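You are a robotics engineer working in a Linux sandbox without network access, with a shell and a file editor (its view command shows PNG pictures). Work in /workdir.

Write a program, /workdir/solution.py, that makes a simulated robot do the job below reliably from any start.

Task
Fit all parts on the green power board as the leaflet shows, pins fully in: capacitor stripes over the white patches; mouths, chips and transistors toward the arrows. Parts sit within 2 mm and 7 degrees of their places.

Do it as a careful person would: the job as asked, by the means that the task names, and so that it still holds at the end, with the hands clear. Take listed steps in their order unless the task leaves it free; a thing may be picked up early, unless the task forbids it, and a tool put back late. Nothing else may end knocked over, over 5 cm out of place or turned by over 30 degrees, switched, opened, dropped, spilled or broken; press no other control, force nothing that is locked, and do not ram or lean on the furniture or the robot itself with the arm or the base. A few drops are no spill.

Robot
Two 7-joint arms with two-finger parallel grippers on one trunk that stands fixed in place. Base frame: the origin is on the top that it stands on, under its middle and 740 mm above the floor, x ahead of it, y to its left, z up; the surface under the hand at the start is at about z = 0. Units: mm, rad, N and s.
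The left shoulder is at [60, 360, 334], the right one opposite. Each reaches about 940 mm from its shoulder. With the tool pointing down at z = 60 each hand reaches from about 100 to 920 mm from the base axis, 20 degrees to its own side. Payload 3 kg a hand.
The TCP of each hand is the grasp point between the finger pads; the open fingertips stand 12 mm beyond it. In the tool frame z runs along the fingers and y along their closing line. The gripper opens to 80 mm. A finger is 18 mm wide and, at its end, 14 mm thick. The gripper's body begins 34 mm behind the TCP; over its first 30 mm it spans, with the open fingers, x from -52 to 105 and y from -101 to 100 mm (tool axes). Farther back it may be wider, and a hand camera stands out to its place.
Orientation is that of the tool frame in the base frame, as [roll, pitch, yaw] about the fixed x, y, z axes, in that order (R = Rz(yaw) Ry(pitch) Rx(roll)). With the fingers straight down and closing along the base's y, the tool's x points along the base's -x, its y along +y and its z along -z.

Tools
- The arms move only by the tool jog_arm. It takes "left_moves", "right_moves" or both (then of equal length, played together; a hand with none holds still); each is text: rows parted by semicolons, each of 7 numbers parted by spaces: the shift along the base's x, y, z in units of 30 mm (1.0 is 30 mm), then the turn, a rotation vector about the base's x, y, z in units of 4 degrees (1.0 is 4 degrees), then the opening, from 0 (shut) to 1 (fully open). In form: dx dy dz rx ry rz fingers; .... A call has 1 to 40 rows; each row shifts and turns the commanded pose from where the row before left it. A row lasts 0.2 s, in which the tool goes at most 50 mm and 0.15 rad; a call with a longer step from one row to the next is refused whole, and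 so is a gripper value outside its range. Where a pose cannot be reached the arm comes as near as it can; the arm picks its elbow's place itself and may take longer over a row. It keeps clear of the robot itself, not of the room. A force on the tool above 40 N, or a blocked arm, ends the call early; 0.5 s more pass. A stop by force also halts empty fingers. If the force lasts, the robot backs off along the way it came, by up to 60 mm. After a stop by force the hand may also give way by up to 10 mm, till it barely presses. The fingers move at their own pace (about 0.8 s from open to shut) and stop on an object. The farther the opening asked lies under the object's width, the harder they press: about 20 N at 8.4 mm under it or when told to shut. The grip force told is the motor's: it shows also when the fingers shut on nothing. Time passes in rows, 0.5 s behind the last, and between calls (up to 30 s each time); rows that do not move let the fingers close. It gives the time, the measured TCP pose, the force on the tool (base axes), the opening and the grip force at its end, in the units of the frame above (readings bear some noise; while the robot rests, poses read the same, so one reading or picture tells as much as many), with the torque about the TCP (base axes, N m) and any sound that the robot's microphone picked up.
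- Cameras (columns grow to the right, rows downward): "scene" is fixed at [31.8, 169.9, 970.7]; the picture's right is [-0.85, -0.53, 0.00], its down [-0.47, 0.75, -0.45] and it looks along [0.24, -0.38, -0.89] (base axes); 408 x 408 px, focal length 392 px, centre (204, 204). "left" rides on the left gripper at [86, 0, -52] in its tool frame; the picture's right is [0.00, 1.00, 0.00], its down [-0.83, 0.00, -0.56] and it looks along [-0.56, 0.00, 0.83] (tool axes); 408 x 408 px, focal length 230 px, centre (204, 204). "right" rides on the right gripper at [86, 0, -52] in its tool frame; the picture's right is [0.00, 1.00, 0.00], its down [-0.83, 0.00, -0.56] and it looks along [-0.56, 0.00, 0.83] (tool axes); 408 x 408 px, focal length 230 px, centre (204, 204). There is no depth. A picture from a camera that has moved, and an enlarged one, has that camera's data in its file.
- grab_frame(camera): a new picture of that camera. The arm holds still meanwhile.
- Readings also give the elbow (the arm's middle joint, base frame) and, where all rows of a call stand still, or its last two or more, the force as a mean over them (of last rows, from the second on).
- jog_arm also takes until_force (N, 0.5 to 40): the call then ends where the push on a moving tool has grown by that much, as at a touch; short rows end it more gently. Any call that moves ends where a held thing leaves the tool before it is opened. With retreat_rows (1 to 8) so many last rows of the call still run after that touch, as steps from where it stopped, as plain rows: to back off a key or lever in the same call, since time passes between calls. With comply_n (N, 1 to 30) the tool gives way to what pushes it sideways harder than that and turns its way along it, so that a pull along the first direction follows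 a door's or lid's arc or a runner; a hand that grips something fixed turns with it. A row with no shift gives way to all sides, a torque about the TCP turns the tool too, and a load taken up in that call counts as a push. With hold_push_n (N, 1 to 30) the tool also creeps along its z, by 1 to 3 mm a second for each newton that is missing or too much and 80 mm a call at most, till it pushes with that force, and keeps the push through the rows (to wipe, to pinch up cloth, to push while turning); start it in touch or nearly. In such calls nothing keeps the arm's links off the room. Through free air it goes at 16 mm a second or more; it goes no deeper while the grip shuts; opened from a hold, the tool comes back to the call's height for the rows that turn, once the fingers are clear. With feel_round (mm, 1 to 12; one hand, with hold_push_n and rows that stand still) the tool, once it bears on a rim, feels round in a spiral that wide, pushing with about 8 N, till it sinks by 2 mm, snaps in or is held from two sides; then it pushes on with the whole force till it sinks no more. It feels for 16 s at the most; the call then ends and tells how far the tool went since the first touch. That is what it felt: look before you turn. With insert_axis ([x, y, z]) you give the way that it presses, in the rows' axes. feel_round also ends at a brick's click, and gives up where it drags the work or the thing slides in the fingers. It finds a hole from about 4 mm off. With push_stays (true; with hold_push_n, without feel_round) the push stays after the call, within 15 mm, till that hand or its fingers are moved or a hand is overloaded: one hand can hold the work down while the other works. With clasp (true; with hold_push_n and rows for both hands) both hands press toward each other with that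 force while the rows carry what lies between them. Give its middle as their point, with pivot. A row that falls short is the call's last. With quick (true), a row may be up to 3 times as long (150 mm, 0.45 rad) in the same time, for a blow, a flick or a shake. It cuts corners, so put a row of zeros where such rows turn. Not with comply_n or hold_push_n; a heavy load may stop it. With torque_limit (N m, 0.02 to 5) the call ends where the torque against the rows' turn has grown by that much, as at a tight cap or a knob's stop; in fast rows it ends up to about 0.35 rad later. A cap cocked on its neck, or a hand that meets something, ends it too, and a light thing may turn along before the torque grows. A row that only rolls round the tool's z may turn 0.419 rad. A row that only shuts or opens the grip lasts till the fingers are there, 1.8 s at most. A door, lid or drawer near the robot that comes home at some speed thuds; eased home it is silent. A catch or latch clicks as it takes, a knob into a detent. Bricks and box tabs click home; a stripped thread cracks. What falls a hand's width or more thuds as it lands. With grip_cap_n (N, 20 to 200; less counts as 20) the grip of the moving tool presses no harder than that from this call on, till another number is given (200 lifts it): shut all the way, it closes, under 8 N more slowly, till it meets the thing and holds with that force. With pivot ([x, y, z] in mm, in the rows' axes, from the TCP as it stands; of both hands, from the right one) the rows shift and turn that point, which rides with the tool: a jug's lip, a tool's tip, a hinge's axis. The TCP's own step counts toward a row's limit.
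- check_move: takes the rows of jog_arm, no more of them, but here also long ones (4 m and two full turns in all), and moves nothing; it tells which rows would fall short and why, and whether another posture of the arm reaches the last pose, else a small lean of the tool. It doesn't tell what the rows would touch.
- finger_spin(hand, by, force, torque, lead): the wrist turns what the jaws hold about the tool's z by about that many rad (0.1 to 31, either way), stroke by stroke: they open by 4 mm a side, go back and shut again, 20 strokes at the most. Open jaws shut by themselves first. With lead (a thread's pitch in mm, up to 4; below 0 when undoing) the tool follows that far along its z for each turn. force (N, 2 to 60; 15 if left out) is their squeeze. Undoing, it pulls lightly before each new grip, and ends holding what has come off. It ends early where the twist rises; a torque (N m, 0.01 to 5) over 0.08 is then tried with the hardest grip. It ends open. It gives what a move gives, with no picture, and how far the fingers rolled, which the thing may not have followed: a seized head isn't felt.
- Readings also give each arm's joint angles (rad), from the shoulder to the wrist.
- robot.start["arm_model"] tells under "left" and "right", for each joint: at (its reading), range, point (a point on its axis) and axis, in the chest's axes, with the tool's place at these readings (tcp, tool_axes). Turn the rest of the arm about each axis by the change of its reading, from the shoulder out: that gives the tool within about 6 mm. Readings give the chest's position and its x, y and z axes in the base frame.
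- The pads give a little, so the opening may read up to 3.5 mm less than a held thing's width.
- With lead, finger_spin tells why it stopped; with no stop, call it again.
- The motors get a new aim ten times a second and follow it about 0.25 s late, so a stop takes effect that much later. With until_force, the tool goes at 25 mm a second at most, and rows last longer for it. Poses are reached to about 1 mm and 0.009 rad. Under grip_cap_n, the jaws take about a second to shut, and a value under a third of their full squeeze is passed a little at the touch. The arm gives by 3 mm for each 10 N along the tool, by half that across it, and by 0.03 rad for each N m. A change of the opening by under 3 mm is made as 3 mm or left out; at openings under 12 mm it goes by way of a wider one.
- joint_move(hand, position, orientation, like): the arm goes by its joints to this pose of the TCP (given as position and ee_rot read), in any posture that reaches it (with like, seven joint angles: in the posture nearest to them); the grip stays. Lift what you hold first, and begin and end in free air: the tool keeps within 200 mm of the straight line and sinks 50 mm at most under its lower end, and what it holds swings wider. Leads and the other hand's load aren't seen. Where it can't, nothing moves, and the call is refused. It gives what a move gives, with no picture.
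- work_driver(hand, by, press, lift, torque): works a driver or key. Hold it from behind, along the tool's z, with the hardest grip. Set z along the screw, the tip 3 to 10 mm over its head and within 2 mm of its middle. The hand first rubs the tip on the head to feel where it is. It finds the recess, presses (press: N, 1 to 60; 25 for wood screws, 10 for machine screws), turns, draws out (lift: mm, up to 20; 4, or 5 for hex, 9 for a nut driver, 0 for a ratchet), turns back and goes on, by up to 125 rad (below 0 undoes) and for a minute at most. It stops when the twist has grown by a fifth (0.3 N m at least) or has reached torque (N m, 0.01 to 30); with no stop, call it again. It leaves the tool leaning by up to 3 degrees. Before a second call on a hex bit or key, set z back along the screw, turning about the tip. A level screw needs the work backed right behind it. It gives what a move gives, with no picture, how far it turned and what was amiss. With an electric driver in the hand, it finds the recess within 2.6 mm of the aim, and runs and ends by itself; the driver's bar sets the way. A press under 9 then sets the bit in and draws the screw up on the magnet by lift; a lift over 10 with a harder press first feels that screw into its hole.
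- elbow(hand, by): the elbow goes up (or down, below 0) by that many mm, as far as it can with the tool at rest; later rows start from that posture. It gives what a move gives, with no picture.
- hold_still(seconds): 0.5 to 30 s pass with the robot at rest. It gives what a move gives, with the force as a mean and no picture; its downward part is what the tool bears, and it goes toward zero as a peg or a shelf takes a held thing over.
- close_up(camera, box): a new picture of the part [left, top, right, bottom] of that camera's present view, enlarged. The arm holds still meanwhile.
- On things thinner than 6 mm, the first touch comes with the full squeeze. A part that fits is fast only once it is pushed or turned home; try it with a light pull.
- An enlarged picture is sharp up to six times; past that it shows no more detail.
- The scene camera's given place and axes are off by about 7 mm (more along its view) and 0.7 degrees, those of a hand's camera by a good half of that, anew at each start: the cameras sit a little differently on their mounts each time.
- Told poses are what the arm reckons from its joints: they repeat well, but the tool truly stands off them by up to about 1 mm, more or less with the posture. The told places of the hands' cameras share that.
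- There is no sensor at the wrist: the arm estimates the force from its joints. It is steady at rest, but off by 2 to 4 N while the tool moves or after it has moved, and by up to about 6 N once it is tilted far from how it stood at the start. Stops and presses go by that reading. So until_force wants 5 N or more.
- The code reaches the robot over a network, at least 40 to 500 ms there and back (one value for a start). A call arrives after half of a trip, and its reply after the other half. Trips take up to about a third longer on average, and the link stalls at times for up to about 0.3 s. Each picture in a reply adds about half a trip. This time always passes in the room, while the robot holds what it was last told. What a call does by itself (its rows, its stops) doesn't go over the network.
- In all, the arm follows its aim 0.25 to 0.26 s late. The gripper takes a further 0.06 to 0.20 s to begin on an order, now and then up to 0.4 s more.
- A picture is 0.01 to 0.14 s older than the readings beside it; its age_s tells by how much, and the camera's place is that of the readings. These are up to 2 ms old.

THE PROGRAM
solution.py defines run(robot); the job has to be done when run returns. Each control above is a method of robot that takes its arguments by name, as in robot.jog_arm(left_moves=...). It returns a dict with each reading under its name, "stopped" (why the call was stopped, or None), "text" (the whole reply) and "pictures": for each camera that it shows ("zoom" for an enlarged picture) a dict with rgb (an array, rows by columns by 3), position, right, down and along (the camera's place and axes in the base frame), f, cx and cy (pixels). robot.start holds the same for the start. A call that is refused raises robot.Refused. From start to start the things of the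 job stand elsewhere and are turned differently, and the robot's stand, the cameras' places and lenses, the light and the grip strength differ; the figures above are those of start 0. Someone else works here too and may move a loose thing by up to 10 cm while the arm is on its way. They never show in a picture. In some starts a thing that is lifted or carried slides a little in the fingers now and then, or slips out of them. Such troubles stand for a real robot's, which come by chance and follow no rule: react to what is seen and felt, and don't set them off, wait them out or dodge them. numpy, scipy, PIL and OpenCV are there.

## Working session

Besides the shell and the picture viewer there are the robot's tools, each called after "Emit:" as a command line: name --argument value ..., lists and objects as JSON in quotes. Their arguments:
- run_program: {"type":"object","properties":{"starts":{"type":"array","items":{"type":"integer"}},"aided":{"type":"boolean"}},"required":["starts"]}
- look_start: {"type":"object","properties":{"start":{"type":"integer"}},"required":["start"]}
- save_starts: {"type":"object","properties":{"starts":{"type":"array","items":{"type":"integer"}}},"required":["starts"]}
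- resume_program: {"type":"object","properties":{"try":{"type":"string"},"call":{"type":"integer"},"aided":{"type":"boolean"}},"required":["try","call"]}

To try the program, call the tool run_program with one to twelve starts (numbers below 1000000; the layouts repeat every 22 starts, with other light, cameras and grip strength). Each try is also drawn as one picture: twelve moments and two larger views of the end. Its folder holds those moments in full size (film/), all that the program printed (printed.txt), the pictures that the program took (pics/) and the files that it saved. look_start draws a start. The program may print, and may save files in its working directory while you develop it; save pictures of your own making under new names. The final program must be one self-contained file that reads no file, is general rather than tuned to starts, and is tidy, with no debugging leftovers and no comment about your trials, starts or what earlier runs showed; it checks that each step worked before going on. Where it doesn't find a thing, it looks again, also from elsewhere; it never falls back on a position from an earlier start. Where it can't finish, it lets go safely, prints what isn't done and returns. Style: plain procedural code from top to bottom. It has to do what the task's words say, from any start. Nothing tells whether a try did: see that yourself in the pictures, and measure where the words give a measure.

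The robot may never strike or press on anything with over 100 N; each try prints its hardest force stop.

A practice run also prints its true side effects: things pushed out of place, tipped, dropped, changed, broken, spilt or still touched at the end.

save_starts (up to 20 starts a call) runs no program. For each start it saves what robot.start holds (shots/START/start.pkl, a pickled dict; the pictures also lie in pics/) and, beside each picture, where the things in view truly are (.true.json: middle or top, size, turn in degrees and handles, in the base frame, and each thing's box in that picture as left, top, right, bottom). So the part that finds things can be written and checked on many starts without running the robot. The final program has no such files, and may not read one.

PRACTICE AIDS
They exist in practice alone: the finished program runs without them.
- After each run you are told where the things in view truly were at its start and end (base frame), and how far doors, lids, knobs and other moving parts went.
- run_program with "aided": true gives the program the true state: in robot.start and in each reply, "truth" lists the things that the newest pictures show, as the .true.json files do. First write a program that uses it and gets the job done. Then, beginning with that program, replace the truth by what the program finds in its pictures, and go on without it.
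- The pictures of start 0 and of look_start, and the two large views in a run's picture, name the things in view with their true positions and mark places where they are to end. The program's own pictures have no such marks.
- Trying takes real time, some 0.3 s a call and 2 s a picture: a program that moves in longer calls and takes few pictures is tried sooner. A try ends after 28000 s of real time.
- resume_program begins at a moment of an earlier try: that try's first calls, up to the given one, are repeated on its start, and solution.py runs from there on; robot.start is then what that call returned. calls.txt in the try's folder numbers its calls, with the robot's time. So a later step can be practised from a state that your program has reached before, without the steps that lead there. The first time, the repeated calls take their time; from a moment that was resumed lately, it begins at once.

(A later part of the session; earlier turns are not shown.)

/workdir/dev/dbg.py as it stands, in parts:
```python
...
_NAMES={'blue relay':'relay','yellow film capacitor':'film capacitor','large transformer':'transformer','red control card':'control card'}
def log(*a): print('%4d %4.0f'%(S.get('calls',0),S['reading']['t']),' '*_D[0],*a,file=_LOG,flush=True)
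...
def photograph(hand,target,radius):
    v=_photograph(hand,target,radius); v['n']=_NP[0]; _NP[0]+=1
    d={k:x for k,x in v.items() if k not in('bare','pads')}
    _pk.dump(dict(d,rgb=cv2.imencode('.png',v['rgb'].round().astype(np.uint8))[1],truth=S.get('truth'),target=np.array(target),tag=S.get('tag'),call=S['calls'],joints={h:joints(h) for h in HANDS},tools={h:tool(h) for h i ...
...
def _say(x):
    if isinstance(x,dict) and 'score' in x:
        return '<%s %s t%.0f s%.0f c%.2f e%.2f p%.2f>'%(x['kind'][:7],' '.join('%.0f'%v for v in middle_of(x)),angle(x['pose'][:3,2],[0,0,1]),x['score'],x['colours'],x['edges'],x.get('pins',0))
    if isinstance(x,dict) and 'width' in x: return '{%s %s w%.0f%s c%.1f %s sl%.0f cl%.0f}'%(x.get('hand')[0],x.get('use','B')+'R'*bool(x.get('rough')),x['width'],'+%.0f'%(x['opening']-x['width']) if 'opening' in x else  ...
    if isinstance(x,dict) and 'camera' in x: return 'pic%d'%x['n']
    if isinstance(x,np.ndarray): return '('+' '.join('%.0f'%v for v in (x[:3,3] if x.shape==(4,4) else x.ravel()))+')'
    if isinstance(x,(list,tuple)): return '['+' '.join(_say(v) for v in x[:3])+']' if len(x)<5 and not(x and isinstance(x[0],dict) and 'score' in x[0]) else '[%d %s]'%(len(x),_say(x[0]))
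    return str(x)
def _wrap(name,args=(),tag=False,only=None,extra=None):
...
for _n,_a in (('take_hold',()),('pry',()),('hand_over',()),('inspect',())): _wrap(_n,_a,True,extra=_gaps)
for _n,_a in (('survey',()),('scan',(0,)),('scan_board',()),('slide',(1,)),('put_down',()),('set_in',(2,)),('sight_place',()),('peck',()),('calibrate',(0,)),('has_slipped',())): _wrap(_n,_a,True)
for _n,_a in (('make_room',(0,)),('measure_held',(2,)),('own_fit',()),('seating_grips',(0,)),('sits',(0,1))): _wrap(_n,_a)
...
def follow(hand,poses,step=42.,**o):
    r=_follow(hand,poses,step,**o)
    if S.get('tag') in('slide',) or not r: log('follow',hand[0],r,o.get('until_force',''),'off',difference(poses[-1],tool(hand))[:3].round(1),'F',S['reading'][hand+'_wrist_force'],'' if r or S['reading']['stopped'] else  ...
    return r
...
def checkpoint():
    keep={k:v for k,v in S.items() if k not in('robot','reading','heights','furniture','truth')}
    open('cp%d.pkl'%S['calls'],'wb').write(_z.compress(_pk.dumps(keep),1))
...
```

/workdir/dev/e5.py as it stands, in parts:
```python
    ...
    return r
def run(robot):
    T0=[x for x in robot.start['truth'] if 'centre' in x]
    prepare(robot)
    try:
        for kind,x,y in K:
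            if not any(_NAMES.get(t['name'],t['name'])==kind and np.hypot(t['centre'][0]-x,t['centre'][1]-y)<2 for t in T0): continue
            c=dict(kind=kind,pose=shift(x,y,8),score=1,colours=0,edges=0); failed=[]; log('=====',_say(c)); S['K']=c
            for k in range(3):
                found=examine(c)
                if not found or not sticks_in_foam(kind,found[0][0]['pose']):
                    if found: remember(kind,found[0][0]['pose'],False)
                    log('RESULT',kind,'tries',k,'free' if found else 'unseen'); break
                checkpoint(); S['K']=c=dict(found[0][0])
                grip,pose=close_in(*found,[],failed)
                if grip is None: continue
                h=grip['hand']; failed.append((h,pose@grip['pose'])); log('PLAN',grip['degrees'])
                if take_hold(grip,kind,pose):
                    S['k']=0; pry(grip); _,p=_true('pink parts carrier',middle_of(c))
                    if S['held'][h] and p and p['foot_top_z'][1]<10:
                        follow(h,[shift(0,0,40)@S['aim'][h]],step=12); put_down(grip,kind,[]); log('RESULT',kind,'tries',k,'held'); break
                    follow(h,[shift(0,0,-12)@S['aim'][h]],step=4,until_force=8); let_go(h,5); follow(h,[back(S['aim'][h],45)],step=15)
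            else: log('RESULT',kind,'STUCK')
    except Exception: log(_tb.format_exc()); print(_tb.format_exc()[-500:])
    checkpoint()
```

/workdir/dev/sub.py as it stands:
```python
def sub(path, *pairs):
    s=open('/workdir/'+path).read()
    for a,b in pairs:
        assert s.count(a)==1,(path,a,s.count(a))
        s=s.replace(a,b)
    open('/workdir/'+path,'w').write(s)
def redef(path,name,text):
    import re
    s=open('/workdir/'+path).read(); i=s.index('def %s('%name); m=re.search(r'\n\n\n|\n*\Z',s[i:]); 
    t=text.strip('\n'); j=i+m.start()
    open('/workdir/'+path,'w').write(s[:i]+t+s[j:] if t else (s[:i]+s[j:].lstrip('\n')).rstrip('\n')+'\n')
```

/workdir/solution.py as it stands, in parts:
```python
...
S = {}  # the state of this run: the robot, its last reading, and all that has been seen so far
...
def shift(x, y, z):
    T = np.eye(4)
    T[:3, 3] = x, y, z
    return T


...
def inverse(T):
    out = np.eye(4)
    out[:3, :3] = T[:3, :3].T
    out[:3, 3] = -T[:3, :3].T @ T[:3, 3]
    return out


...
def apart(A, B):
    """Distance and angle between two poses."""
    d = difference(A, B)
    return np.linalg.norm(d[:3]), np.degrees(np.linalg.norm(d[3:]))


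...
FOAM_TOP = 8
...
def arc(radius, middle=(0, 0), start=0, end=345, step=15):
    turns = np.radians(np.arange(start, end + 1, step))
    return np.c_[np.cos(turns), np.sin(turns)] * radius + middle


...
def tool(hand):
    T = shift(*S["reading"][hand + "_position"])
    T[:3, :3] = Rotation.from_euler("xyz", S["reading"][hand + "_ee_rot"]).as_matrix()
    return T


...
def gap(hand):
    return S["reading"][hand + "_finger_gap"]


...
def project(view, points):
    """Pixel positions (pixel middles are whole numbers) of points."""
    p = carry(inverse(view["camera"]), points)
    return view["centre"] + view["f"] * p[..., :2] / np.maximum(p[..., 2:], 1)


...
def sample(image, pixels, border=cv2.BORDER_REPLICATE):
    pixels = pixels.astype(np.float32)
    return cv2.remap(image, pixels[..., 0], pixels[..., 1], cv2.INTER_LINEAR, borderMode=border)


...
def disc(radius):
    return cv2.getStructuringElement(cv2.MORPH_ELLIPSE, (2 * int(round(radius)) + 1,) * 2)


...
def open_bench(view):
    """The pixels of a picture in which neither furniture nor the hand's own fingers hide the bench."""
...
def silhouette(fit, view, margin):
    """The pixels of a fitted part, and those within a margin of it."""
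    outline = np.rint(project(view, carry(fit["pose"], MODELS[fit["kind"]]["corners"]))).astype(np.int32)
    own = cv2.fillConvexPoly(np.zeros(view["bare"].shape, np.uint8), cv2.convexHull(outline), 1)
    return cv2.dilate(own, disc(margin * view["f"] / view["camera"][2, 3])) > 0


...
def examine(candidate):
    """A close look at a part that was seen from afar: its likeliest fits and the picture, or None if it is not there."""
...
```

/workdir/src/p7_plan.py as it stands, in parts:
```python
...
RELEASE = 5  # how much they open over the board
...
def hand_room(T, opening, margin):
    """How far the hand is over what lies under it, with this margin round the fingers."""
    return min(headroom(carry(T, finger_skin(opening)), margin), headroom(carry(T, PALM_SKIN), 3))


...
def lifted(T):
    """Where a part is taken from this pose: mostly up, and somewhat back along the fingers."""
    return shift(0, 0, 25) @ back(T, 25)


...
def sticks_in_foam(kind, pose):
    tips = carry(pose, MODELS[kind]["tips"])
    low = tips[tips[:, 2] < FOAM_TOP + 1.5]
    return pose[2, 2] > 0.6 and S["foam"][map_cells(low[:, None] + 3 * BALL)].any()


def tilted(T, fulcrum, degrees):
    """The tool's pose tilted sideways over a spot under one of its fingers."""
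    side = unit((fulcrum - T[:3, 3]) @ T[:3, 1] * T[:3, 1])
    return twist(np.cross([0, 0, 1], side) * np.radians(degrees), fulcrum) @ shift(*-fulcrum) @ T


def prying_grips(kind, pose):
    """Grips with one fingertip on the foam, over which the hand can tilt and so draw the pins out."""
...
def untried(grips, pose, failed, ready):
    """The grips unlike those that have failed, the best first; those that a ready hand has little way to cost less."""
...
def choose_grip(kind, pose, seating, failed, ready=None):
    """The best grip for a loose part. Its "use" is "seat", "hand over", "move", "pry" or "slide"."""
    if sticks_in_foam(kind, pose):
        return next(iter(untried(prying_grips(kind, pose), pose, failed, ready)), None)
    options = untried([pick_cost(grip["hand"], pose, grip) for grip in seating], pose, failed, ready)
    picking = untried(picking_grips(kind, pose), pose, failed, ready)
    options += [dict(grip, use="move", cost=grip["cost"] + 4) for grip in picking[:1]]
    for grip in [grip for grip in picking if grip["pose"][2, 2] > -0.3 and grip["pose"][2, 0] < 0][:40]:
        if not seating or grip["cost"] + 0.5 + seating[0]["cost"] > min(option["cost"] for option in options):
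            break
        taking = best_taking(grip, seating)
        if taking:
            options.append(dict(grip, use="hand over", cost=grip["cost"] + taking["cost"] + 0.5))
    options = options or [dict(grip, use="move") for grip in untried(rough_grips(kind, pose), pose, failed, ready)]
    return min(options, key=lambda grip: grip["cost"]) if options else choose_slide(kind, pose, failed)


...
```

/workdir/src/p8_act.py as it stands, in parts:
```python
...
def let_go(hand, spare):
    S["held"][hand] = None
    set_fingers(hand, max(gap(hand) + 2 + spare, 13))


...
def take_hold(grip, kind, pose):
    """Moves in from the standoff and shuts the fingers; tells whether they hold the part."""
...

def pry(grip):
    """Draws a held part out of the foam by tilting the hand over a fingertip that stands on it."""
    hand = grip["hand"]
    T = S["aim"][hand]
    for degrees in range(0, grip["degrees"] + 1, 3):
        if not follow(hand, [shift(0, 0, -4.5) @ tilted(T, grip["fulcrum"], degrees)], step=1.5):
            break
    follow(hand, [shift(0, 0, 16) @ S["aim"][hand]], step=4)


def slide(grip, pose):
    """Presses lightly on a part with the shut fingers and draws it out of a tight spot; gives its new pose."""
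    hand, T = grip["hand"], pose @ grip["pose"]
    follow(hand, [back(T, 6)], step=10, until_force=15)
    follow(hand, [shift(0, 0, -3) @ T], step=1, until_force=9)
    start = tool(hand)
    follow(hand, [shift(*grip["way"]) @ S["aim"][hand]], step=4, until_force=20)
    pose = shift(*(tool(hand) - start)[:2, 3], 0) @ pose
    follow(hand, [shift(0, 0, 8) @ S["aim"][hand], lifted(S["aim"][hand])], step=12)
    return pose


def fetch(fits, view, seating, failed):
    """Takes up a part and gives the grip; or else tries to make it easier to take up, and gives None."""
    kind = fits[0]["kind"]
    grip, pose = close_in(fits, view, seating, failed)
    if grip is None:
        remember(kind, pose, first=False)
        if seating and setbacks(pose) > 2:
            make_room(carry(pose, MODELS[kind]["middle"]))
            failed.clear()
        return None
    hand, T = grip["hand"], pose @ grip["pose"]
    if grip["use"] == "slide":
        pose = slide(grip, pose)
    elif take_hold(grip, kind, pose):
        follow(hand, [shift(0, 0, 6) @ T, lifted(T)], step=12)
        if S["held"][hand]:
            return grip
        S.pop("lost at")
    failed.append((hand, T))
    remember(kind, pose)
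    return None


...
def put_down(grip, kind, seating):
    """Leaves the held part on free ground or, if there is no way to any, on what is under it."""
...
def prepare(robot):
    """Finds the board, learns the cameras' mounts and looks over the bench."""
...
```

Emit:
run_program --starts '[4,5,10,13,14,16,18,20]' --aided true

```text
start 4: the program ran to its end; ended at 268 s after 129 calls; force stops 0; side effects: none; picture: runs/023_start4/film.png
truly, at the start (base frame, mm): fuse holder middle [265.0, -494.0, 15.0], turned 112.0 degrees; yellow film capacitor middle [168.0, -129.0, 6.0], turned -38.0 degrees; yellow film capacitor middle [496.0, 246.0, 6.0], turned 34.0 degrees; blue relay middle [446.0, 174.0, 17.0], turned -113.0 degrees; green terminal middle [330.0, 271.0, 7.0], turned -14.0 degrees; orange terminal middle [312.0, -306.0, 7.0], turned 179.0 degrees; drum inductor middle [445.0, -184.0, 9.0], turned -166.0 degrees; drum inductor middle [605.0, -396.0, 9.0], turned -1.0 degrees; small capacitor middle [480.0, -559.0, 8.0], turned 14.0 degrees; small capacitor middle [136.0, 227.0, 8.0], turned -82.0 degrees; small capacitor middle [145.0, 82.0, 8.0], turned 7.0 degrees; ring choke middle [139.0, 149.0, 17.0], turned 88.0 degrees; large transformer middle [489.0, -283.0, 18.0], turned 152.0 degrees; red control card middle [320.0, -531.0, 10.0], turned -76.0 degrees; large capacitor middle [267.0, 11.0, 20.0], turned 73.0 degrees; large capacitor middle [503.0, -220.0, 13.0], turned -77.0 degrees
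truly, at the end (base frame, mm): fuse holder middle [255.0, -499.0, 14.0], turned 115.0 degrees; yellow film capacitor middle [168.0, -129.0, 6.0], turned -38.0 degrees; yellow film capacitor middle [496.0, 246.0, 6.0], turned 34.0 degrees; blue relay middle [461.0, 165.0, 15.0], turned -116.0 degrees; green terminal middle [330.0, 271.0, 7.0], turned -14.0 degrees; orange terminal middle [312.0, -306.0, 7.0], turned 179.0 degrees; drum inductor middle [445.0, -184.0, 9.0], turned -166.0 degrees; drum inductor middle [605.0, -396.0, 9.0], turned -1.0 degrees; small capacitor middle [480.0, -559.0, 8.0], turned 14.0 degrees; small capacitor middle [136.0, 227.0, 8.0], turned -82.0 degrees; small capacitor middle [404.0, -44.0, 15.0], turned 22.0 degrees; small capacitor middle [145.0, 82.0, 8.0], turned 7.0 degrees; ring choke middle [139.0, 149.0, 17.0], turned 88.0 degrees; large transformer middle [489.0, -283.0, 18.0], turned 152.0 degrees; red control card middle [321.0, -533.0, 9.0], turned -82.0 degrees; large capacitor middle [267.0, 11.0, 20.0], turned 73.0 degrees

start 5: the program ran to its end; ended at 319 s after 212 calls; force stops 1, the hardest at 40 N; side effects: none; picture: runs/023_start5/film.png
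truly, at the start (base frame, mm): fuse holder middle [489.0, -610.0, 6.0], turned -143.0 degrees; yellow film capacitor middle [420.0, -528.0, 6.0], turned -110.0 degrees; blue relay middle [332.0, -370.0, 13.0], turned -42.0 degrees; green terminal middle [276.0, -229.0, 16.0], turned -91.0 degrees; orange terminal middle [136.0, -925.0, 7.0], turned 158.0 degrees; drum inductor middle [287.0, -987.0, 9.0], turned -134.0 degrees; drum inductor middle [492.0, -709.0, 9.0], turned -106.0 degrees; small capacitor middle [452.0, -645.0, 8.0], turned -7.0 degrees; small capacitor middle [474.0, -572.0, 8.0], turned 121.0 degrees; small capacitor middle [344.0, -22.0, 8.0], turned 123.0 degrees; small capacitor middle [405.0, -323.0, 19.0], turned -26.0 degrees; ring choke middle [284.0, -339.0, 19.0], turned -29.0 degrees; large transformer middle [199.0, -646.0, 18.0], turned 112.0 degrees; red control card middle [431.0, -610.0, 4.0], turned -154.0 degrees; large capacitor middle [465.0, -394.0, 13.0], turned -133.0 degrees; large capacitor middle [141.0, -737.0, 13.0], turned -16.0 degrees
truly, at the end (base frame, mm): fuse holder middle [489.0, -610.0, 6.0], turned -143.0 degrees; yellow film capacitor middle [420.0, -528.0, 6.0], turned -110.0 degrees; yellow film capacitor middle [163.0, -265.0, 6.0], turned -18.0 degrees; blue relay middle [332.0, -370.0, 13.0], turned -42.0 degrees; green terminal middle [292.0, -233.0, 15.0], turned -86.0 degrees; orange terminal middle [136.0, -925.0, 7.0], turned 158.0 degrees; drum inductor middle [287.0, -987.0, 9.0], turned -134.0 degrees; drum inductor middle [492.0, -709.0, 9.0], turned -106.0 degrees; small capacitor middle [452.0, -645.0, 8.0], turned -7.0 degrees; small capacitor middle [474.0, -572.0, 8.0], turned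 121.0 degrees; ring choke middle [282.0, -366.0, 8.0], turned -26.0 degrees; large transformer middle [199.0, -646.0, 18.0], turned 112.0 degrees; red control card middle [431.0, -610.0, 4.0], turned -154.0 degrees; large capacitor middle [465.0, -394.0, 13.0], turned -133.0 degrees; large capacitor middle [141.0, -737.0, 13.0], turned -16.0 degrees; heat sink middle [129.0, -174.0, 7.0], turned 142.0 degrees

start 10: the program ran to its end; ended at 261 s after 148 calls; force stops 1, the hardest at 40 N; side effects: none; picture: runs/023_start10/film.png
truly, at the start (base frame, mm): fuse holder middle [412.0, -339.0, 9.0], turned 44.0 degrees; yellow film capacitor middle [156.0, -225.0, 6.0], turned -3.0 degrees; yellow film capacitor middle [436.0, -190.0, 6.0], turned -162.0 degrees; blue relay middle [381.0, -60.0, 16.0], turned -152.0 degrees; green terminal middle [122.0, -105.0, 7.0], turned 134.0 degrees; orange terminal middle [396.0, -502.0, 16.0], turned -85.0 degrees; drum inductor middle [295.0, -394.0, 12.0], turned -168.0 degrees; drum inductor middle [518.0, -502.0, 9.0], turned -42.0 degrees; small capacitor middle [453.0, -270.0, 8.0], turned 12.0 degrees; small capacitor middle [521.0, 47.0, 8.0], turned -162.0 degrees; small capacitor middle [509.0, -270.0, 8.0], turned -47.0 degrees; small capacitor middle [501.0, 14.0, 8.0], turned -87.0 degrees; ring choke middle [527.0, -135.0, 17.0], turned 163.0 degrees; large transformer middle [182.0, -409.0, 18.0], turned 90.0 degrees; large capacitor middle [176.0, -188.0, 13.0], turned 41.0 degrees; large capacitor middle [187.0, -235.0, 13.0], turned -37.0 degrees
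truly, at the end (base frame, mm): fuse holder middle [412.0, -339.0, 9.0], turned 44.0 degrees; yellow film capacitor middle [436.0, -190.0, 6.0], turned -162.0 degrees; orange terminal middle [396.0, -501.0, 16.0], turned -84.0 degrees; drum inductor middle [518.0, -502.0, 9.0], turned -42.0 degrees; small capacitor middle [453.0, -270.0, 8.0], turned 12.0 degrees; small capacitor middle [521.0, 47.0, 8.0], turned -162.0 degrees; small capacitor middle [509.0, -270.0, 8.0], turned -47.0 degrees; small capacitor middle [501.0, 14.0, 8.0], turned -87.0 degrees; ring choke middle [527.0, -135.0, 17.0], turned 163.0 degrees; large transformer middle [182.0, -409.0, 18.0], turned 90.0 degrees; heat sink middle [424.0, -279.0, 7.0], turned -70.0 degrees; pink parts carrier middle [370.0, -535.0, 4.0], turned -84.0 degrees; parts bin middle [650.0, -660.0, 63.0], turned -92.0 degrees; leaflet middle [669.0, -240.0, 133.0], turned -90.0 degrees

start 13: the program ran to its end; ended at 277 s after 164 calls; force stops 0; side effects: none; picture: runs/023_start13/film.png
truly, at the start (base frame, mm): fuse holder middle [477.0, -59.0, 6.0], turned -129.0 degrees; yellow film capacitor middle [173.0, -3.0, 6.0], turned 73.0 degrees; yellow film capacitor middle [148.0, 228.0, 6.0], turned 16.0 degrees; blue relay middle [96.0, 27.0, 13.0], turned -147.0 degrees; green terminal middle [266.0, 170.0, 16.0], turned -68.0 degrees; orange terminal middle [425.0, -475.0, 7.0], turned 113.0 degrees; drum inductor middle [503.0, -164.0, 9.0], turned -173.0 degrees; drum inductor middle [523.0, -335.0, 9.0], turned -27.0 degrees; small capacitor middle [419.0, -28.0, 8.0], turned 141.0 degrees; small capacitor middle [457.0, 114.0, 8.0], turned -148.0 degrees; small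 capacitor middle [63.0, 136.0, 8.0], turned -171.0 degrees; small capacitor middle [149.0, -60.0, 8.0], turned -124.0 degrees; ring choke middle [516.0, -83.0, 17.0], turned -114.0 degrees; large transformer middle [260.0, -207.0, 20.0], turned 152.0 degrees; red control card middle [338.0, -201.0, 7.0], turned -17.0 degrees; large capacitor middle [439.0, 43.0, 13.0], turned -149.0 degrees
truly, at the end (base frame, mm): fuse holder middle [477.0, -59.0, 6.0], turned -129.0 degrees; yellow film capacitor middle [173.0, -3.0, 6.0], turned 73.0 degrees; yellow film capacitor middle [148.0, 228.0, 6.0], turned 16.0 degrees; blue relay middle [96.0, 27.0, 13.0], turned -147.0 degrees; green terminal middle [264.0, 169.0, 19.0], turned -68.0 degrees; drum inductor middle [503.0, -164.0, 9.0], turned -173.0 degrees; drum inductor middle [523.0, -335.0, 9.0], turned -27.0 degrees; small capacitor middle [419.0, -28.0, 8.0], turned 141.0 degrees; small capacitor middle [457.0, 114.0, 8.0], turned -148.0 degrees; small capacitor middle [63.0, 136.0, 8.0], turned -171.0 degrees; small capacitor middle [149.0, -60.0, 8.0], turned -124.0 degrees; ring choke middle [516.0, -83.0, 17.0], turned -114.0 degrees; large transformer middle [249.0, -209.0, 20.0], turned 159.0 degrees; red control card middle [340.0, -200.0, 4.0], turned -10.0 degrees; large capacitor middle [439.0, 43.0, 13.0], turned -149.0 degrees; large capacitor middle [57.0, -172.0, 13.0], turned 101.0 degrees

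start 14: the program ran to its end; ended at 255 s after 155 calls; force stops 1, the hardest at 40 N; side effects: none; picture: runs/023_start14/film.png
truly, at the start (base frame, mm): fuse holder middle [242.0, -715.0, 6.0], turned -131.0 degrees; yellow film capacitor middle [120.0, -154.0, 6.0], turned 25.0 degrees; yellow film capacitor middle [515.0, -243.0, 6.0], turned 46.0 degrees; blue relay middle [165.0, -101.0, 13.0], turned -91.0 degrees; green terminal middle [457.0, -105.0, 7.0], turned 177.0 degrees; orange terminal middle [346.0, -407.0, 7.0], turned 89.0 degrees; drum inductor middle [318.0, -426.0, 17.0], turned 180.0 degrees; drum inductor middle [430.0, -386.0, 9.0], turned -40.0 degrees; small capacitor middle [430.0, -258.0, 8.0], turned -150.0 degrees; small capacitor middle [470.0, -59.0, 8.0], turned 178.0 degrees; small capacitor middle [151.0, -182.0, 8.0], turned 5.0 degrees; small capacitor middle [436.0, -164.0, 8.0], turned -128.0 degrees; ring choke middle [473.0, -180.0, 17.0], turned -144.0 degrees; large transformer middle [451.0, -636.0, 21.0], turned 30.0 degrees; large capacitor middle [73.0, -112.0, 13.0], turned -60.0 degrees; large capacitor middle [516.0, -584.0, 12.0], turned 83.0 degrees
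truly, at the end (base frame, mm): fuse holder middle [242.0, -715.0, 6.0], turned -131.0 degrees; yellow film capacitor middle [120.0, -154.0, 6.0], turned 25.0 degrees; yellow film capacitor middle [515.0, -243.0, 6.0], turned 46.0 degrees; blue relay middle [165.0, -101.0, 13.0], turned -91.0 degrees; green terminal middle [457.0, -105.0, 7.0], turned 177.0 degrees; orange terminal middle [346.0, -407.0, 7.0], turned 89.0 degrees; drum inductor middle [323.0, -415.0, 9.0], turned -178.0 degrees; drum inductor middle [430.0, -386.0, 9.0], turned -40.0 degrees; small capacitor middle [430.0, -258.0, 8.0], turned -150.0 degrees; small capacitor middle [470.0, -59.0, 8.0], turned 178.0 degrees; small capacitor middle [151.0, -182.0, 8.0], turned 5.0 degrees; small capacitor middle [436.0, -164.0, 8.0], turned -128.0 degrees; ring choke middle [473.0, -180.0, 17.0], turned -144.0 degrees; large transformer middle [456.0, -641.0, 21.0], turned 28.0 degrees; large capacitor middle [73.0, -112.0, 13.0], turned -60.0 degrees; large capacitor middle [516.0, -584.0, 12.0], turned 83.0 degrees

start 16: the program ran to its end; ended at 196 s after 107 calls; force stops 0; side effects: none; picture: runs/023_start16/film.png
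truly, at the start (base frame, mm): fuse holder middle [257.0, -155.0, 14.0], turned 99.0 degrees; yellow film capacitor middle [165.0, 157.0, 6.0], turned 121.0 degrees; yellow film capacitor middle [213.0, 382.0, 14.0], turned 102.0 degrees; blue relay middle [527.0, 43.0, 13.0], turned 179.0 degrees; green terminal middle [487.0, 160.0, 7.0], turned 153.0 degrees; orange terminal middle [143.0, 6.0, 7.0], turned 179.0 degrees; drum inductor middle [129.0, -64.0, 9.0], turned 142.0 degrees; drum inductor middle [442.0, 98.0, 9.0], turned -117.0 degrees; small capacitor middle [431.0, -45.0, 8.0], turned 148.0 degrees; small capacitor middle [193.0, 200.0, 8.0], turned -101.0 degrees; small capacitor middle [462.0, 214.0, 8.0], turned 128.0 degrees; small capacitor middle [302.0, 320.0, 18.0], turned 0.0 degrees; ring choke middle [529.0, 94.0, 17.0], turned -75.0 degrees; large transformer middle [427.0, -355.0, 18.0], turned -82.0 degrees; red control card middle [516.0, -80.0, 4.0], turned 129.0 degrees; large capacitor middle [144.0, 112.0, 13.0], turned 6.0 degrees
truly, at the end (base frame, mm): yellow film capacitor middle [165.0, 157.0, 6.0], turned 121.0 degrees; yellow film capacitor middle [201.0, 381.0, 6.0], turned 90.0 degrees; blue relay middle [527.0, 43.0, 13.0], turned 179.0 degrees; green terminal middle [487.0, 160.0, 7.0], turned 153.0 degrees; orange terminal middle [143.0, 6.0, 7.0], turned 179.0 degrees; drum inductor middle [129.0, -64.0, 9.0], turned 142.0 degrees; drum inductor middle [442.0, 98.0, 9.0], turned -117.0 degrees; small capacitor middle [431.0, -45.0, 8.0], turned 148.0 degrees; small capacitor middle [193.0, 200.0, 8.0], turned -101.0 degrees; small capacitor middle [462.0, 214.0, 8.0], turned 128.0 degrees; small capacitor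 middle [318.0, 326.0, 16.0], turned -87.0 degrees; ring choke middle [529.0, 94.0, 17.0], turned -75.0 degrees; red control card middle [516.0, -80.0, 4.0], turned 129.0 degrees; large capacitor middle [144.0, 112.0, 13.0], turned 6.0 degrees; large capacitor middle [155.0, -146.0, 13.0], turned -127.0 degrees; heat sink middle [200.0, 437.0, 11.0], turned 85.0 degrees

start 18: the program ran to its end; ended at 134 s after 76 calls; force stops 0; side effects: none; picture: runs/023_start18/film.png
truly, at the start (base frame, mm): fuse holder middle [104.0, -248.0, 6.0], turned 150.0 degrees; yellow film capacitor middle [575.0, 251.0, 6.0], turned 119.0 degrees; yellow film capacitor middle [485.0, 149.0, 6.0], turned 38.0 degrees; blue relay middle [431.0, 23.0, 13.0], turned -162.0 degrees; green terminal middle [493.0, 39.0, 7.0], turned -111.0 degrees; orange terminal middle [280.0, -207.0, 7.0], turned -9.0 degrees; drum inductor middle [514.0, -258.0, 9.0], turned 63.0 degrees; drum inductor middle [219.0, -469.0, 9.0], turned 107.0 degrees; small capacitor middle [487.0, -172.0, 8.0], turned 124.0 degrees; small capacitor middle [485.0, 116.0, 8.0], turned 147.0 degrees; small capacitor middle [197.0, 42.0, 8.0], turned -96.0 degrees; small capacitor middle [503.0, 190.0, 8.0], turned -161.0 degrees; ring choke middle [225.0, 144.0, 20.0], turned 29.0 degrees; large transformer middle [446.0, -159.0, 18.0], turned -79.0 degrees; red control card middle [238.0, -196.0, 20.0], turned 68.0 degrees; large capacitor middle [360.0, 125.0, 12.0], turned -179.0 degrees
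truly, at the end (base frame, mm): yellow film capacitor middle [575.0, 251.0, 6.0], turned 119.0 degrees; yellow film capacitor middle [485.0, 149.0, 6.0], turned 38.0 degrees; blue relay middle [431.0, 23.0, 13.0], turned -162.0 degrees; green terminal middle [493.0, 39.0, 7.0], turned -111.0 degrees; drum inductor middle [514.0, -258.0, 9.0], turned 63.0 degrees; small capacitor middle [487.0, -172.0, 8.0], turned 124.0 degrees; small capacitor middle [485.0, 116.0, 8.0], turned 147.0 degrees; small capacitor middle [197.0, 42.0, 8.0], turned -96.0 degrees; small capacitor middle [503.0, 190.0, 8.0], turned -161.0 degrees; ring choke middle [238.0, 121.0, 8.0], turned 27.0 degrees; large transformer middle [446.0, -159.0, 18.0], turned -79.0 degrees; large capacitor middle [360.0, 125.0, 12.0], turned -179.0 degrees; heat sink middle [508.0, -88.0, 7.0], turned 118.0 degrees; pink parts carrier middle [322.0, 249.0, 4.0], turned -89.0 degrees; charger board middle [281.0, 415.0, 9.0], turned -89.0 degrees; charger board middle [419.0, 412.0, 9.0], turned -89.0 degrees

start 20: the program ran to its end; ended at 228 s after 110 calls; force stops 0; side effects: none; picture: runs/023_start20/film.png
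truly, at the start (base frame, mm): fuse holder middle [440.0, -29.0, 6.0], turned 65.0 degrees; yellow film capacitor middle [444.0, -85.0, 6.0], turned 154.0 degrees; yellow film capacitor middle [144.0, 252.0, 6.0], turned -171.0 degrees; blue relay middle [531.0, 71.0, 13.0], turned 95.0 degrees; green terminal middle [539.0, 231.0, 7.0], turned -147.0 degrees; orange terminal middle [144.0, -125.0, 7.0], turned -108.0 degrees; drum inductor middle [530.0, -341.0, 9.0], turned 102.0 degrees; drum inductor middle [300.0, -444.0, 9.0], turned -79.0 degrees; small capacitor middle [158.0, -166.0, 8.0], turned -117.0 degrees; small capacitor middle [218.0, 351.0, 8.0], turned -22.0 degrees; small capacitor middle [531.0, 20.0, 8.0], turned 92.0 degrees; small capacitor middle [171.0, 196.0, 8.0], turned 125.0 degrees; ring choke middle [179.0, 78.0, 17.0], turned -24.0 degrees; large transformer middle [427.0, -190.0, 18.0], turned 30.0 degrees; red control card middle [437.0, 81.0, 4.0], turned -169.0 degrees; large capacitor middle [264.0, 329.0, 24.0], turned -93.0 degrees
truly, at the end (base frame, mm): fuse holder middle [440.0, -29.0, 6.0], turned 65.0 degrees; yellow film capacitor middle [444.0, -85.0, 6.0], turned 154.0 degrees; yellow film capacitor middle [144.0, 252.0, 6.0], turned -171.0 degrees; blue relay middle [531.0, 71.0, 13.0], turned 95.0 degrees; green terminal middle [539.0, 231.0, 7.0], turned -147.0 degrees; drum inductor middle [530.0, -341.0, 9.0], turned 102.0 degrees; drum inductor middle [300.0, -444.0, 9.0], turned -79.0 degrees; small capacitor middle [218.0, 351.0, 8.0], turned -22.0 degrees; small capacitor middle [531.0, 20.0, 8.0], turned 92.0 degrees; small capacitor middle [171.0, 196.0, 8.0], turned 125.0 degrees; ring choke middle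 [179.0, 78.0, 17.0], turned -24.0 degrees; large transformer middle [427.0, -190.0, 18.0], turned 30.0 degrees; red control card middle [437.0, 81.0, 4.0], turned -169.0 degrees; large capacitor middle [285.0, 308.0, 20.0], turned -131.0 degrees; large capacitor middle [526.0, -189.0, 13.0], turned -163.0 degrees; heat sink middle [502.0, -47.0, 7.0], turned 161.0 degrees
```

```bash
cd /workdir; cat > dev/foam.sh <<'E'
for d in runs/$1_start*; do echo "## $d"; grep " L \|RESULT\|STOP\|PLAN\|take_hold\|choose_grip\|Error" $d/log.txt | cut -c11-120 | awk '{ if ($0 ~ / L /) {sub(/^.* L /,""); printf "%s | ", $0} else if ($0 ~ /choose_grip/) {c=$0; if ($0 ~ /None/) print "None"} else if ($0 ~ /PLAN/) {print ""; sub(/.*-> /,"",c); print c $0} else if ($0 ~ /take_hold -> True/) {} else {print ""; print $0} }' | cut -c1-700; done | grep -v '^ *$' | tr -s ' '
E
bash dev/foam.sh 023
```

```text
## runs/023_start10
{l pryR w13+10 c-2.3 -0.2 -0.1 14.1 sl3 cl0} PLAN 24
g12.6 F[-5 2 10] M0.18 t1 z16 | g12.6 F[-2 1 9] M0.43 t5 z17 | g12.6 F[-4 -1 10] M0.59 t11 z19 | g12.6 F[-5 1 10] M0.34 t17 z21 | g12.6 F[-3 -1 10] M0.34 t23 z23 | g12.6 F[-1 -2 -2] M0.26 t23 z34 | 
{l pryR w35+10 c-1.6 -1.5 1.3 14.6 sl25 cl96} PLAN 27
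g28.6 F[-3 5 14] M0.31 t5 z17 | g28.6 F[1 0 0] M0.12 t5 z27 | 
 RESULT relay tries 2 free
{r pryR w16+10 c-2.0 -0.0 1.6 15.3 sl16 cl90} PLAN 24
g15.3 F[-8 5 18] M0.18 t0 z16 | g15.3 F[ 1 1 -5] M0.58 t0 z26 | 
{r pryR w16+10 c-2.1 0.0 1.6 15.3 sl17 cl-90} PLAN 27
g15.3 F[-6 2 14] M0.25 t0 z16 | g15.3 F[ 1 1 -4] M0.27 t0 z26 | 
{r pryR w13+10 c-1.6 0.0 0.1 13.4 sl2 cl-0} PLAN 21
 STOP jog_arm pry stopped in row 3 (right hand): the force on the tool passed its limit at 40 N (the readings
g12.2 F[-1 -2 -2] M0.03 t0 z16 | g12.2 F[ 2 1 -5] M0.37 t0 z30 | 
 RESULT orange terminal STUCK
## runs/023_start13
{r pryR w13+10 c-2.5 1.5 -0.1 15.3 sl16 cl180} PLAN 27
g12.2 F[-1 -5 13] M0.30 t1 z16 | g12.2 F[ 1 0 -4] M0.18 t1 z27 | 
{l pryR w14+10 c-1.8 1.5 0.3 15.2 sl16 cl-180} PLAN 27
g12.2 F[-3 1 13] M0.21 t1 z16 | g12.2 F[2 0 9] M0.89 t3 z16 | g12.2 F[ 1 2 15] M1.04 t9 z19 | g12.2 F[ 0 3 18] M1.09 t11 z20 | g12.2 F[ 1 0 -3] M0.48 t13 z31 | 
 RESULT green terminal tries 2 free
{l pryR w36+10 c-1.0 -0.0 2.4 17.7 sl17 cl90} PLAN 24
g35.7 F[-2 4 10] M0.17 t3 z20 | g35.7 F[ 0 0 -5] M0.19 t3 z32 | 
{r pryR w36+10 c1.0 -0.1 2.6 17.8 sl18 cl90} PLAN 15
g35.7 F[ 0 2 15] M0.14 t4 z20 | g35.7 F[-3 5 10] M0.30 t5 z21 | g35.7 F[1 3 8] M0.52 t10 z24 | g35.7 F[ 1 1 -1] M0.21 t14 z38 | 
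{r pryR w42+10 c1.8 -0.2 1.7 15.9 sl30 cl-89} PLAN 15
g41.8 F[ 1 2 17] M0.23 t23 z20 | g41.8 F[-1 2 10] M0.25 t18 z22 | g41.8 F[-3 4 15] M0.17 t12 z26 | g41.8 F[ 0 0 -1] M0.18 t8 z39 | 
 RESULT transformer STUCK
## runs/023_start14
{r pryR w18+10 c-0.7 -1.2 -0.7 15.4 sl15 cl-150} PLAN 21
 STOP jog_arm pry stopped in row 2 (right hand): the force on the tool passed its limit at 40 N (the readings
g17.0 F[-1 1 1] M0.15 t0 z17 | g17.0 F[ 0 2 -1] M0.26 t0 z32 | 
{r pryR w18+10 c-0.5 -0.9 -3.3 16.3 sl29 cl-105} PLAN 24
g16.8 F[ 4 -1 6] M0.70 t0 z17 | g16.8 F[0 1 2] M0.79 t4 z18 | g16.8 F[1 0 2] M0.98 t10 z20 | g16.8 F[ 1 -1 0] M0.21 t17 z22 | g16.8 F[ 1 -1 0] M0.42 t23 z24 | g16.8 F[ 1 -1 1] M0.36 t23 z40 | 
 RESULT drum inductor tries 2 free
{r pryR w34+10 c-0.7 -1.6 0.0 16.0 sl15 cl-0} PLAN 21
g32.9 F[-1 2 11] M0.36 t0 z21 | g32.9 F[0 0 8] M0.65 t6 z23 | g32.8 F[ 0 -3 8] M0.76 t12 z25 | g32.8 F[ 1 -2 9] M0.69 t19 z27 | g32.9 F[ 3 -1 -3] M0.36 t23 z40 | 
{r pryR w34+10 c0.6 -5.1 -0.2 19.5 sl28 cl180} PLAN 15
g33.1 F[0 1 7] M0.41 t2 z21 | g32.9 F[-2 1 13] M0.64 t5 z23 | g32.8 F[-2 -1 13] M0.78 t11 z25 | g32.9 F[ 3 -3 -3] M0.32 t15 z39 | None
 RESULT transformer STUCK
## runs/023_start16
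{l pryR w32+10 c-1.8 0.1 0.1 13.4 sl2 cl90} PLAN 27
g31.0 F[-2 7 10] M0.06 t0 z14 | g31.3 F[1 6 4] M0.26 t2 z15 | g31.0 F[0 5 4] M0.56 t5 z16 | g31.0 F[-4 5 7] M0.34 t12 z18 | g30.7 F[-4 5 8] M0.51 t20 z21 | g30.7 F[-1 3 -3] M0.06 t23 z34 | None
None
 RESULT fuse holder STUCK
{r pryR w16+10 c-3.0 0.1 0.1 13.5 sl1 cl45} PLAN 30
g15.1 F[-2 -2 8] M0.25 t0 z18 | g15.1 F[-2 0 6] M1.25 t3 z19 | g15.1 F[-2 0 8] M1.25 t6 z20 | g15.1 F[-1 -1 -3] M0.33 t8 z32 | 
 RESULT small capacitor tries 1 free
## runs/023_start18
{r pryR w18+10 c-2.1 -0.0 0.5 13.6 sl2 cl-0} PLAN 24
g16.6 F[ 0 -4 13] M0.36 t1 z20 | g11.5 F[-1 -3 11] M0.32 t4 z21 | g11.5 F[ 0 -1 6] M0.30 t10 z21 | g11.5 F[0 0 4] M0.70 t16 z23 | g11.5 F[0 2 6] M0.47 t22 z24 | g11.5 F[ 1 1 -2] M0.13 t23 z38 | 
 RESULT ring choke tries 1 free
## runs/023_start20
{r pryR w25+10 c-1.9 0.6 0.9 15.2 sl12 cl-120} PLAN 27
g24.1 F[ 0 -1 8] M0.20 t0 z24 | g24.3 F[3 2 6] M0.81 t4 z25 | g24.1 F[0 4 6] M0.76 t10 z26 | g24.1 F[-1 0 8] M0.28 t17 z29 | g24.1 F[ 0 -2 8] M0.14 t23 z31 | g24.1 F[-1 -3 7] M0.09 t26 z32 | g24.1 F[0 2 0] M0.15 t26 z44 | 
{r pryR w30+10 c-1.2 0.2 -0.7 13.9 sl9 cl-151} PLAN 27
g24.5 F[0 0 7] M0.17 t19 z28 | g24.3 F[0 0 6] M0.08 t19 z30 | g24.3 F[0 2 4] M0.25 t21 z32 | g24.3 F[0 0 4] M0.06 t25 z34 | g24.1 F[0 0 6] M0.04 t29 z36 | g24.3 F[ 1 2 -1] M0.24 t32 z50 | 
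 RESULT large capacitor tries 2 free
## runs/023_start4
{r pryR w12+10 c-1.3 3.2 -0.0 16.2 sl28 cl0} PLAN 24
g11.0 F[-3 0 20] M0.20 t0 z15 | g11.0 F[ 3 3 10] M0.61 t3 z15 | g11.0 F[ 2 4 14] M1.05 t8 z17 | g11.0 F[ 0 4 16] M1.10 t14 z19 | g11.0 F[4 2 4] M0.12 t20 z20 | g11.0 F[1 0 0] M0.15 t20 z36 | 
 RESULT fuse holder tries 1 free
{l pryR w29+10 c-1.9 -0.0 -0.1 13.4 sl2 cl-90} PLAN 27
g28.5 F[-4 3 12] M0.16 t0 z17 | g28.5 F[-1 6 9] M1.91 t2 z19 | g28.5 F[ 1 0 -2] M0.37 t5 z30 | 
{l pryR w13+10 c-3.1 -0.1 -0.0 13.1 sl2 cl180} PLAN 30
g12.5 F[-4 2 13] M0.05 t3 z17 | g12.5 F[-5 2 8] M0.85 t5 z18 | g12.5 F[-4 6 11] M1.16 t10 z21 | g12.2 F[-4 6 11] M0.95 t13 z22 | g12.5 F[0 2 0] M0.20 t14 z33 | 
 RESULT relay tries 2 free
## runs/023_start5
{l pryR w13+10 c-2.3 0.0 -0.0 13.5 sl1 cl0} PLAN 24
g12.2 F[ 0 4 11] M0.06 t0 z16 | g12.2 F[0 1 8] M0.03 t6 z17 | g12.2 F[-1 0 9] M0.12 t12 z19 | g12.2 F[-1 0 10] M0.13 t18 z21 | g12.2 F[-3 0 9] M0.20 t24 z22 | g12.2 F[ 0 -1 -1] M0.24 t24 z34 | 
 RESULT green terminal tries 1 free
{l pryR w16+10 c-2.1 0.1 -0.1 13.5 sl1 cl-45} PLAN 27
g15.3 F[-4 3 10] M0.33 t0 z19 | g15.3 F[-2 2 9] M1.17 t4 z21 | g15.3 F[-1 2 8] M1.26 t6 z22 | g15.3 F[-1 -1 0] M0.57 t8 z32 | 
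{l pryR w17+10 c-2.5 0.2 -0.2 13.2 sl5 cl135} PLAN 30
g15.3 F[-3 4 8] M0.26 t5 z20 | g15.3 F[-2 1 6] M1.01 t6 z20 | g15.1 F[ 0 -1 6] M0.46 t13 z23 | g15.3 F[-2 1 6] M0.27 t18 z25 | g15.3 F[0 2 8] M0.36 t24 z26 | g15.1 F[0 3 9] M0.35 t30 z28 | g15.3 F[ 0 -2 -1] M0.32 t30 z39 | 
 RESULT small capacitor tries 2 free
{l pryR w18+10 c-2.1 0.1 -0.1 15.7 sl1 cl-180} PLAN 24
g16.7 F[-1 4 10] M0.31 t0 z20 | g16.7 F[-1 2 8] M0.60 t5 z21 | g16.7 F[-1 3 6] M0.59 t12 z22 | g16.7 F[-1 2 11] M0.78 t19 z24 | g16.5 F[-2 3 9] M0.49 t25 z25 | g16.7 F[ 3 -2 -2] M0.38 t26 z37 | 
{l pryR w18+10 c-2.0 -0.1 -0.2 16.6 sl1 cl180} PLAN 24
g16.7 F[-1 5 9] M0.27 t4 z19 | g16.7 F[1 1 7] M0.66 t1 z20 | 
 STOP jog_arm pry stopped in row 1 (left hand): the force on the tool passed its limit at 40 N (the readings 
g11.5 F[ 2 -2 3] M0.27 t6 z21 | g11.5 F[-1 0 -1] M0.23 t6 z35 | 
{r pryR w18+10 c-0.1 -4.8 1.2 17.7 sl32 cl180} PLAN 18
g16.7 F[-2 1 12] M0.41 t2 z20 | g16.7 F[-4 0 10] M0.50 t7 z21 | g16.7 F[-4 0 16] M0.60 t13 z23 | g16.5 F[-4 3 13] M0.62 t20 z24 | g16.7 F[ 0 1 -2] M0.09 t21 z37 | 
 RESULT ring choke STUCK
```

```bash
cd /workdir; sed -n 1,75p src/p4_cam.py
```

```text
# ---------------------------------------------------------------- pictures

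def read_mounts():
    """Where the cameras sit on the hands, as told; calibrate() corrects this."""
    S["mount"], S["lens"], S["balance"] = {}, {}, {}
    for hand in HANDS:
        picture = S["robot"].start["pictures"][hand]
        camera = shift(*picture["position"])
        axes = np.array([picture["right"], picture["down"], picture["along"]]).T
        camera[:3, :3] = Rotation.from_matrix(axes).as_matrix()
        S["mount"][hand] = inverse(tool(hand)) @ camera
        S["lens"][hand] = dict(f=picture["f"], centre=np.array([picture["cx"], picture["cy"]]),
                               size=picture["rgb"].shape[0])
        S["balance"][hand] = np.ones(3)


def project(view, points):
    """Pixel positions (pixel middles are whole numbers) of points."""
    p = carry(inverse(view["camera"]), points)
    return view["centre"] + view["f"] * p[..., :2] / np.maximum(p[..., 2:], 1)


def on_level(view, pixels, z):
    """Where the rays through these pixels meet a level plane."""
    flat = (np.asarray(pixels, float) - view["centre"]) / view["f"]
    rays = np.concatenate([flat, np.ones_like(flat[..., :1])], -1) @ view["camera"][:3, :3].T
    return view["camera"][:3, 3] + rays * (z - view["camera"][2, 3]) / rays[..., 2:]


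def photograph(hand, target, radius):
    """An enlarged picture of all within a radius of a point, by the hand's camera as it stands."""
    lens = dict(S["lens"][hand], camera=tool(hand) @ S["mount"][hand])
    depth = carry(inverse(lens["camera"]), target)[2]
    half = np.clip(lens["f"] * radius / depth, lens["size"] / 12, lens["size"] / 2)
    middle = np.clip(project(lens, target), half, lens["size"] - half)
    box = [int(round(x)) for x in (*(middle - half), *(middle + half))]
    picture = command("close_up", camera=hand, box=box)["pictures"]["zoom"]
    rgb = np.clip(picture["rgb"] * S["balance"][hand], 0, 255).astype(np.float32)
    blinds = [(tool(h), finger_pack(round(gap(h)))) for h in HANDS if apart(tool(h), shift(*target))[0] < 150]
    return mark_bench(dict(rgb=rgb, camera=lens["camera"], f=picture["f"], hand=hand, tool=tool(hand), gap=gap(hand),
                           centre=np.array([picture["cx"], picture["cy"]]) - 0.5,
                           blinds=blinds + ([(S["board"], CARRIER)] if "board" in S else [])))


def finger_pack(opening):
    return packed([block("black", b[0:2], b[2:4], b[4:6])[1] for b in finger_boxes(opening, opening) + [-0.6, 0.6] * 3])


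def sample(image, pixels, border=cv2.BORDER_REPLICATE):
    pixels = pixels.astype(np.float32)
    return cv2.remap(image, pixels[..., 0], pixels[..., 1], cv2.INTER_LINEAR, borderMode=border)


def viewpoints(hand, target, distance, elevation):
    """Tool poses from which the hand's camera sees a point, with their costs, the cheapest first."""
    found = []
    for bearing in range(0, 360, 30) if elevation < 90 else (0,):
        eye = target + distance * carry(turn("z", bearing) @ turn("y", elevation), [-1, 0, 0])
        if "heights" in S and headroom(np.linspace(target, eye, 12)[3:], 0) < 0:
            continue
        for heading, lean in itertools.product(range(0, 360, 30), (0, 20, 45)):
            T = turn("z", heading) @ turn("y", lean) @ DOWN
            T = placed(T, eye - T[:3, :3] @ S["mount"][hand][:3, 3])
            off = angle((T @ S["mount"][hand])[:3, 2], unit(target - eye))
            work = effort(hand, [T]) if off < 30 and hand_is_clear(hand, T, 20) else None
            if work is not None:
                found.append((work + off / 40 + lean / 100 + 0.2 * np.abs(posture(hand, T) - joints(hand)).max(), T))
    return sorted(found, key=lambda item: item[0])


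def look(target, radius, stands):
    """A picture of a point from the first of these distances and elevations that a camera gets to, or None."""
    for distance, elevation in stands:
        options = [(cost + 0.7 * (hand != S["working"]), hand, T) for hand in HANDS if not S["held"][hand]
```

```bash
cd /workdir; cat > /tmp/e.py <<'E'
exec(open('/workdir/dev/sub.py').read())
redef('src/p8_act.py','pry','''
def pry(grip):
    """Draws a held part out of the foam by tilting the hand over a fingertip that stands on it."""
    hand, fulcrum = grip["hand"], grip["fulcrum"]
    T = S["aim"][hand]
    limit = 0.07 * np.linalg.norm((fulcrum - T[:3, 3])[:2])  # the torque at which the fingertip bears 70 N
    for _ in range(4):
        left = np.arange(apart(T, tool(hand))[1], grip["degrees"], 0.8)
        if len(left) < 3 or follow(hand, [shift(0, 0, -4) @ tilted(T, fulcrum, d) for d in left], 1.5, torque_limit=limit):
            break


def foam_follows(grip, kind):
    """Lifts the held part a little and moves it aside; tells whether the edges of the foam go along."""
    hand, sorts = grip["hand"], []
    T = shift(0, 0, 10) @ S["aim"][hand]
    ground = np.stack(np.meshgrid(*[np.arange(-90, 90)] * 2, [0]), -1)[:, :, 0] + [*T[:2, 3], FOAM_TOP]
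    asides = [shift(*S["board"][:3, :3] @ [x, y, 3]) @ T for x, y in arc(17, start=45, step=90)]
    for P in (T, max(asides, key=lambda P: hand_room(P, gap(hand), 6))):
        follow(hand, [P], step=4)
        view = photograph(hand, P[:3, 3], 200)
        own = silhouette(dict(kind=kind, pose=tool(hand) @ inverse(grip["pose"])), view, 8)
        sort = (2.0 * view["pads"] - 1) * ((view["bare"] > 0.5) & open_bench(view) & ~own)
        sorts.append(sample(sort, project(view, ground), cv2.BORDER_CONSTANT))
    if cv2.morphologyEx((sorts[0] * sorts[1] < -0.5).astype(np.uint8), cv2.MORPH_OPEN, disc(2)).sum() < 150:
        return False
    follow(hand, [T, shift(0, 0, -7) @ T], step=4)
    return True


def lift(grip, kind, pose):
    """Raises a part that the fingers have shut on; tells whether the hand has it, and nothing else with it."""
    hand = grip["hand"]
    if grip["use"] == "pry":
        pry(grip)
    if sticks_in_foam(kind, pose) and foam_follows(grip, kind):
        let_go(hand, RELEASE)
    follow(hand, [shift(0, 0, 6) @ S["aim"][hand], lifted(S["aim"][hand])], step=12)
    S.pop("lost at", None)
    return bool(S["held"][hand])
''')
sub('src/p8_act.py',('''    elif take_hold(grip, kind, pose):
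        follow(hand, [shift(0, 0, 6) @ T, lifted(T)], step=12)
        if S["held"][hand]:
            return grip
        S.pop("lost at")
''','''    elif take_hold(grip, kind, pose) and lift(grip, kind, pose):
        return grip
'''))
sub('src/p7_plan.py',('''    if sticks_in_foam(kind, pose):
        return next(iter(untried(prying_grips(kind, pose), pose, failed, ready)), None)
    options = untried(''','''    options = untried(prying_grips(kind, pose), pose, failed, ready) if sticks_in_foam(kind, pose) else []
    if options:
        return options[0]
    options = untried('''))
sub('dev/dbg.py',("for _n,_a in (('survey',())","_wrap('foam_follows',(),True,extra=lambda a,r:'F%s'%np.round(S['reading'][a[0]['hand']+'_wrist_force']).astype(int))\nfor _n,_a in (('survey',())"),
("if S.get('tag') in('slide',) or not r: log('follow',hand[0],r,","if S.get('tag') in('slide','pry') or not r: log('follow',hand[0],r,'M%.2f'%np.linalg.norm(S['reading'][hand+'_moment']),"))
s=open('/workdir/dev/e4.py').read().split('\n')[0]
open('/workdir/dev/e5.py','w').write(s+'''
def run(robot):
    T0=[x for x in robot.start['truth'] if 'centre' in x]
    prepare(robot)
    try:
        for kind,x,y in K:
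            if not any(_NAMES.get(t['name'],t['name'])==kind and np.hypot(t['centre'][0]-x,t['centre'][1]-y)<2 for t in T0): continue
            c=dict(kind=kind,pose=shift(x,y,8),score=1,colours=0,edges=0); failed=[]; log('=====',_say(c))
            for k in range(4):
                found=examine(c)
                if not found: log('RESULT',kind,'tries',k,'unseen'); break
                checkpoint(); c=dict(found[0][0]); grip=fetch(*found,[],failed)
                if grip: put_down(grip,kind,[]); log('RESULT',kind,'tries',k,'moved'); break
                S['seen']=[f for f in S['seen'] if f['score']!=500]
            else: log('RESULT',kind,'STUCK')
    except Exception: log(_tb.format_exc()); print(_tb.format_exc()[-500:])
    checkpoint()
''')
E
python3 /tmp/e.py; ./build.sh dev/dbg.py dev/e5.py; python3 -c "exec(open('/workdir/solution.py').read().replace(\"open('log.txt','w')\",\"open('/tmp/log.txt','w')\").replace(\"'pics.pkl'\",\"'/tmp/p.pkl'\").replace(\"'ev.pkl'\",\"'/tmp/e.pkl'\"))"; cat > dev/foam.sh <<'E'
for d in runs/$1_start*; do echo "## $d"; grep "follow\|RESULT\|STOP\|take_hold -> F\|choose_grip\|Error\|LOST\|put_down" $d/log.txt | cut -c11-130 | awk '{ if ($0 ~ /choose_grip/) {c=$0; if ($0 ~ /None/) print "None"} else { if (c!="") {sub(/.*-> /,"",c); print c; c=""}; sub(/off.*F/,"F"); sub(/stopped in /,""); print substr($0,1,75)} }' ; done | tr -s ' '
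E
```

```text
(no output)
```

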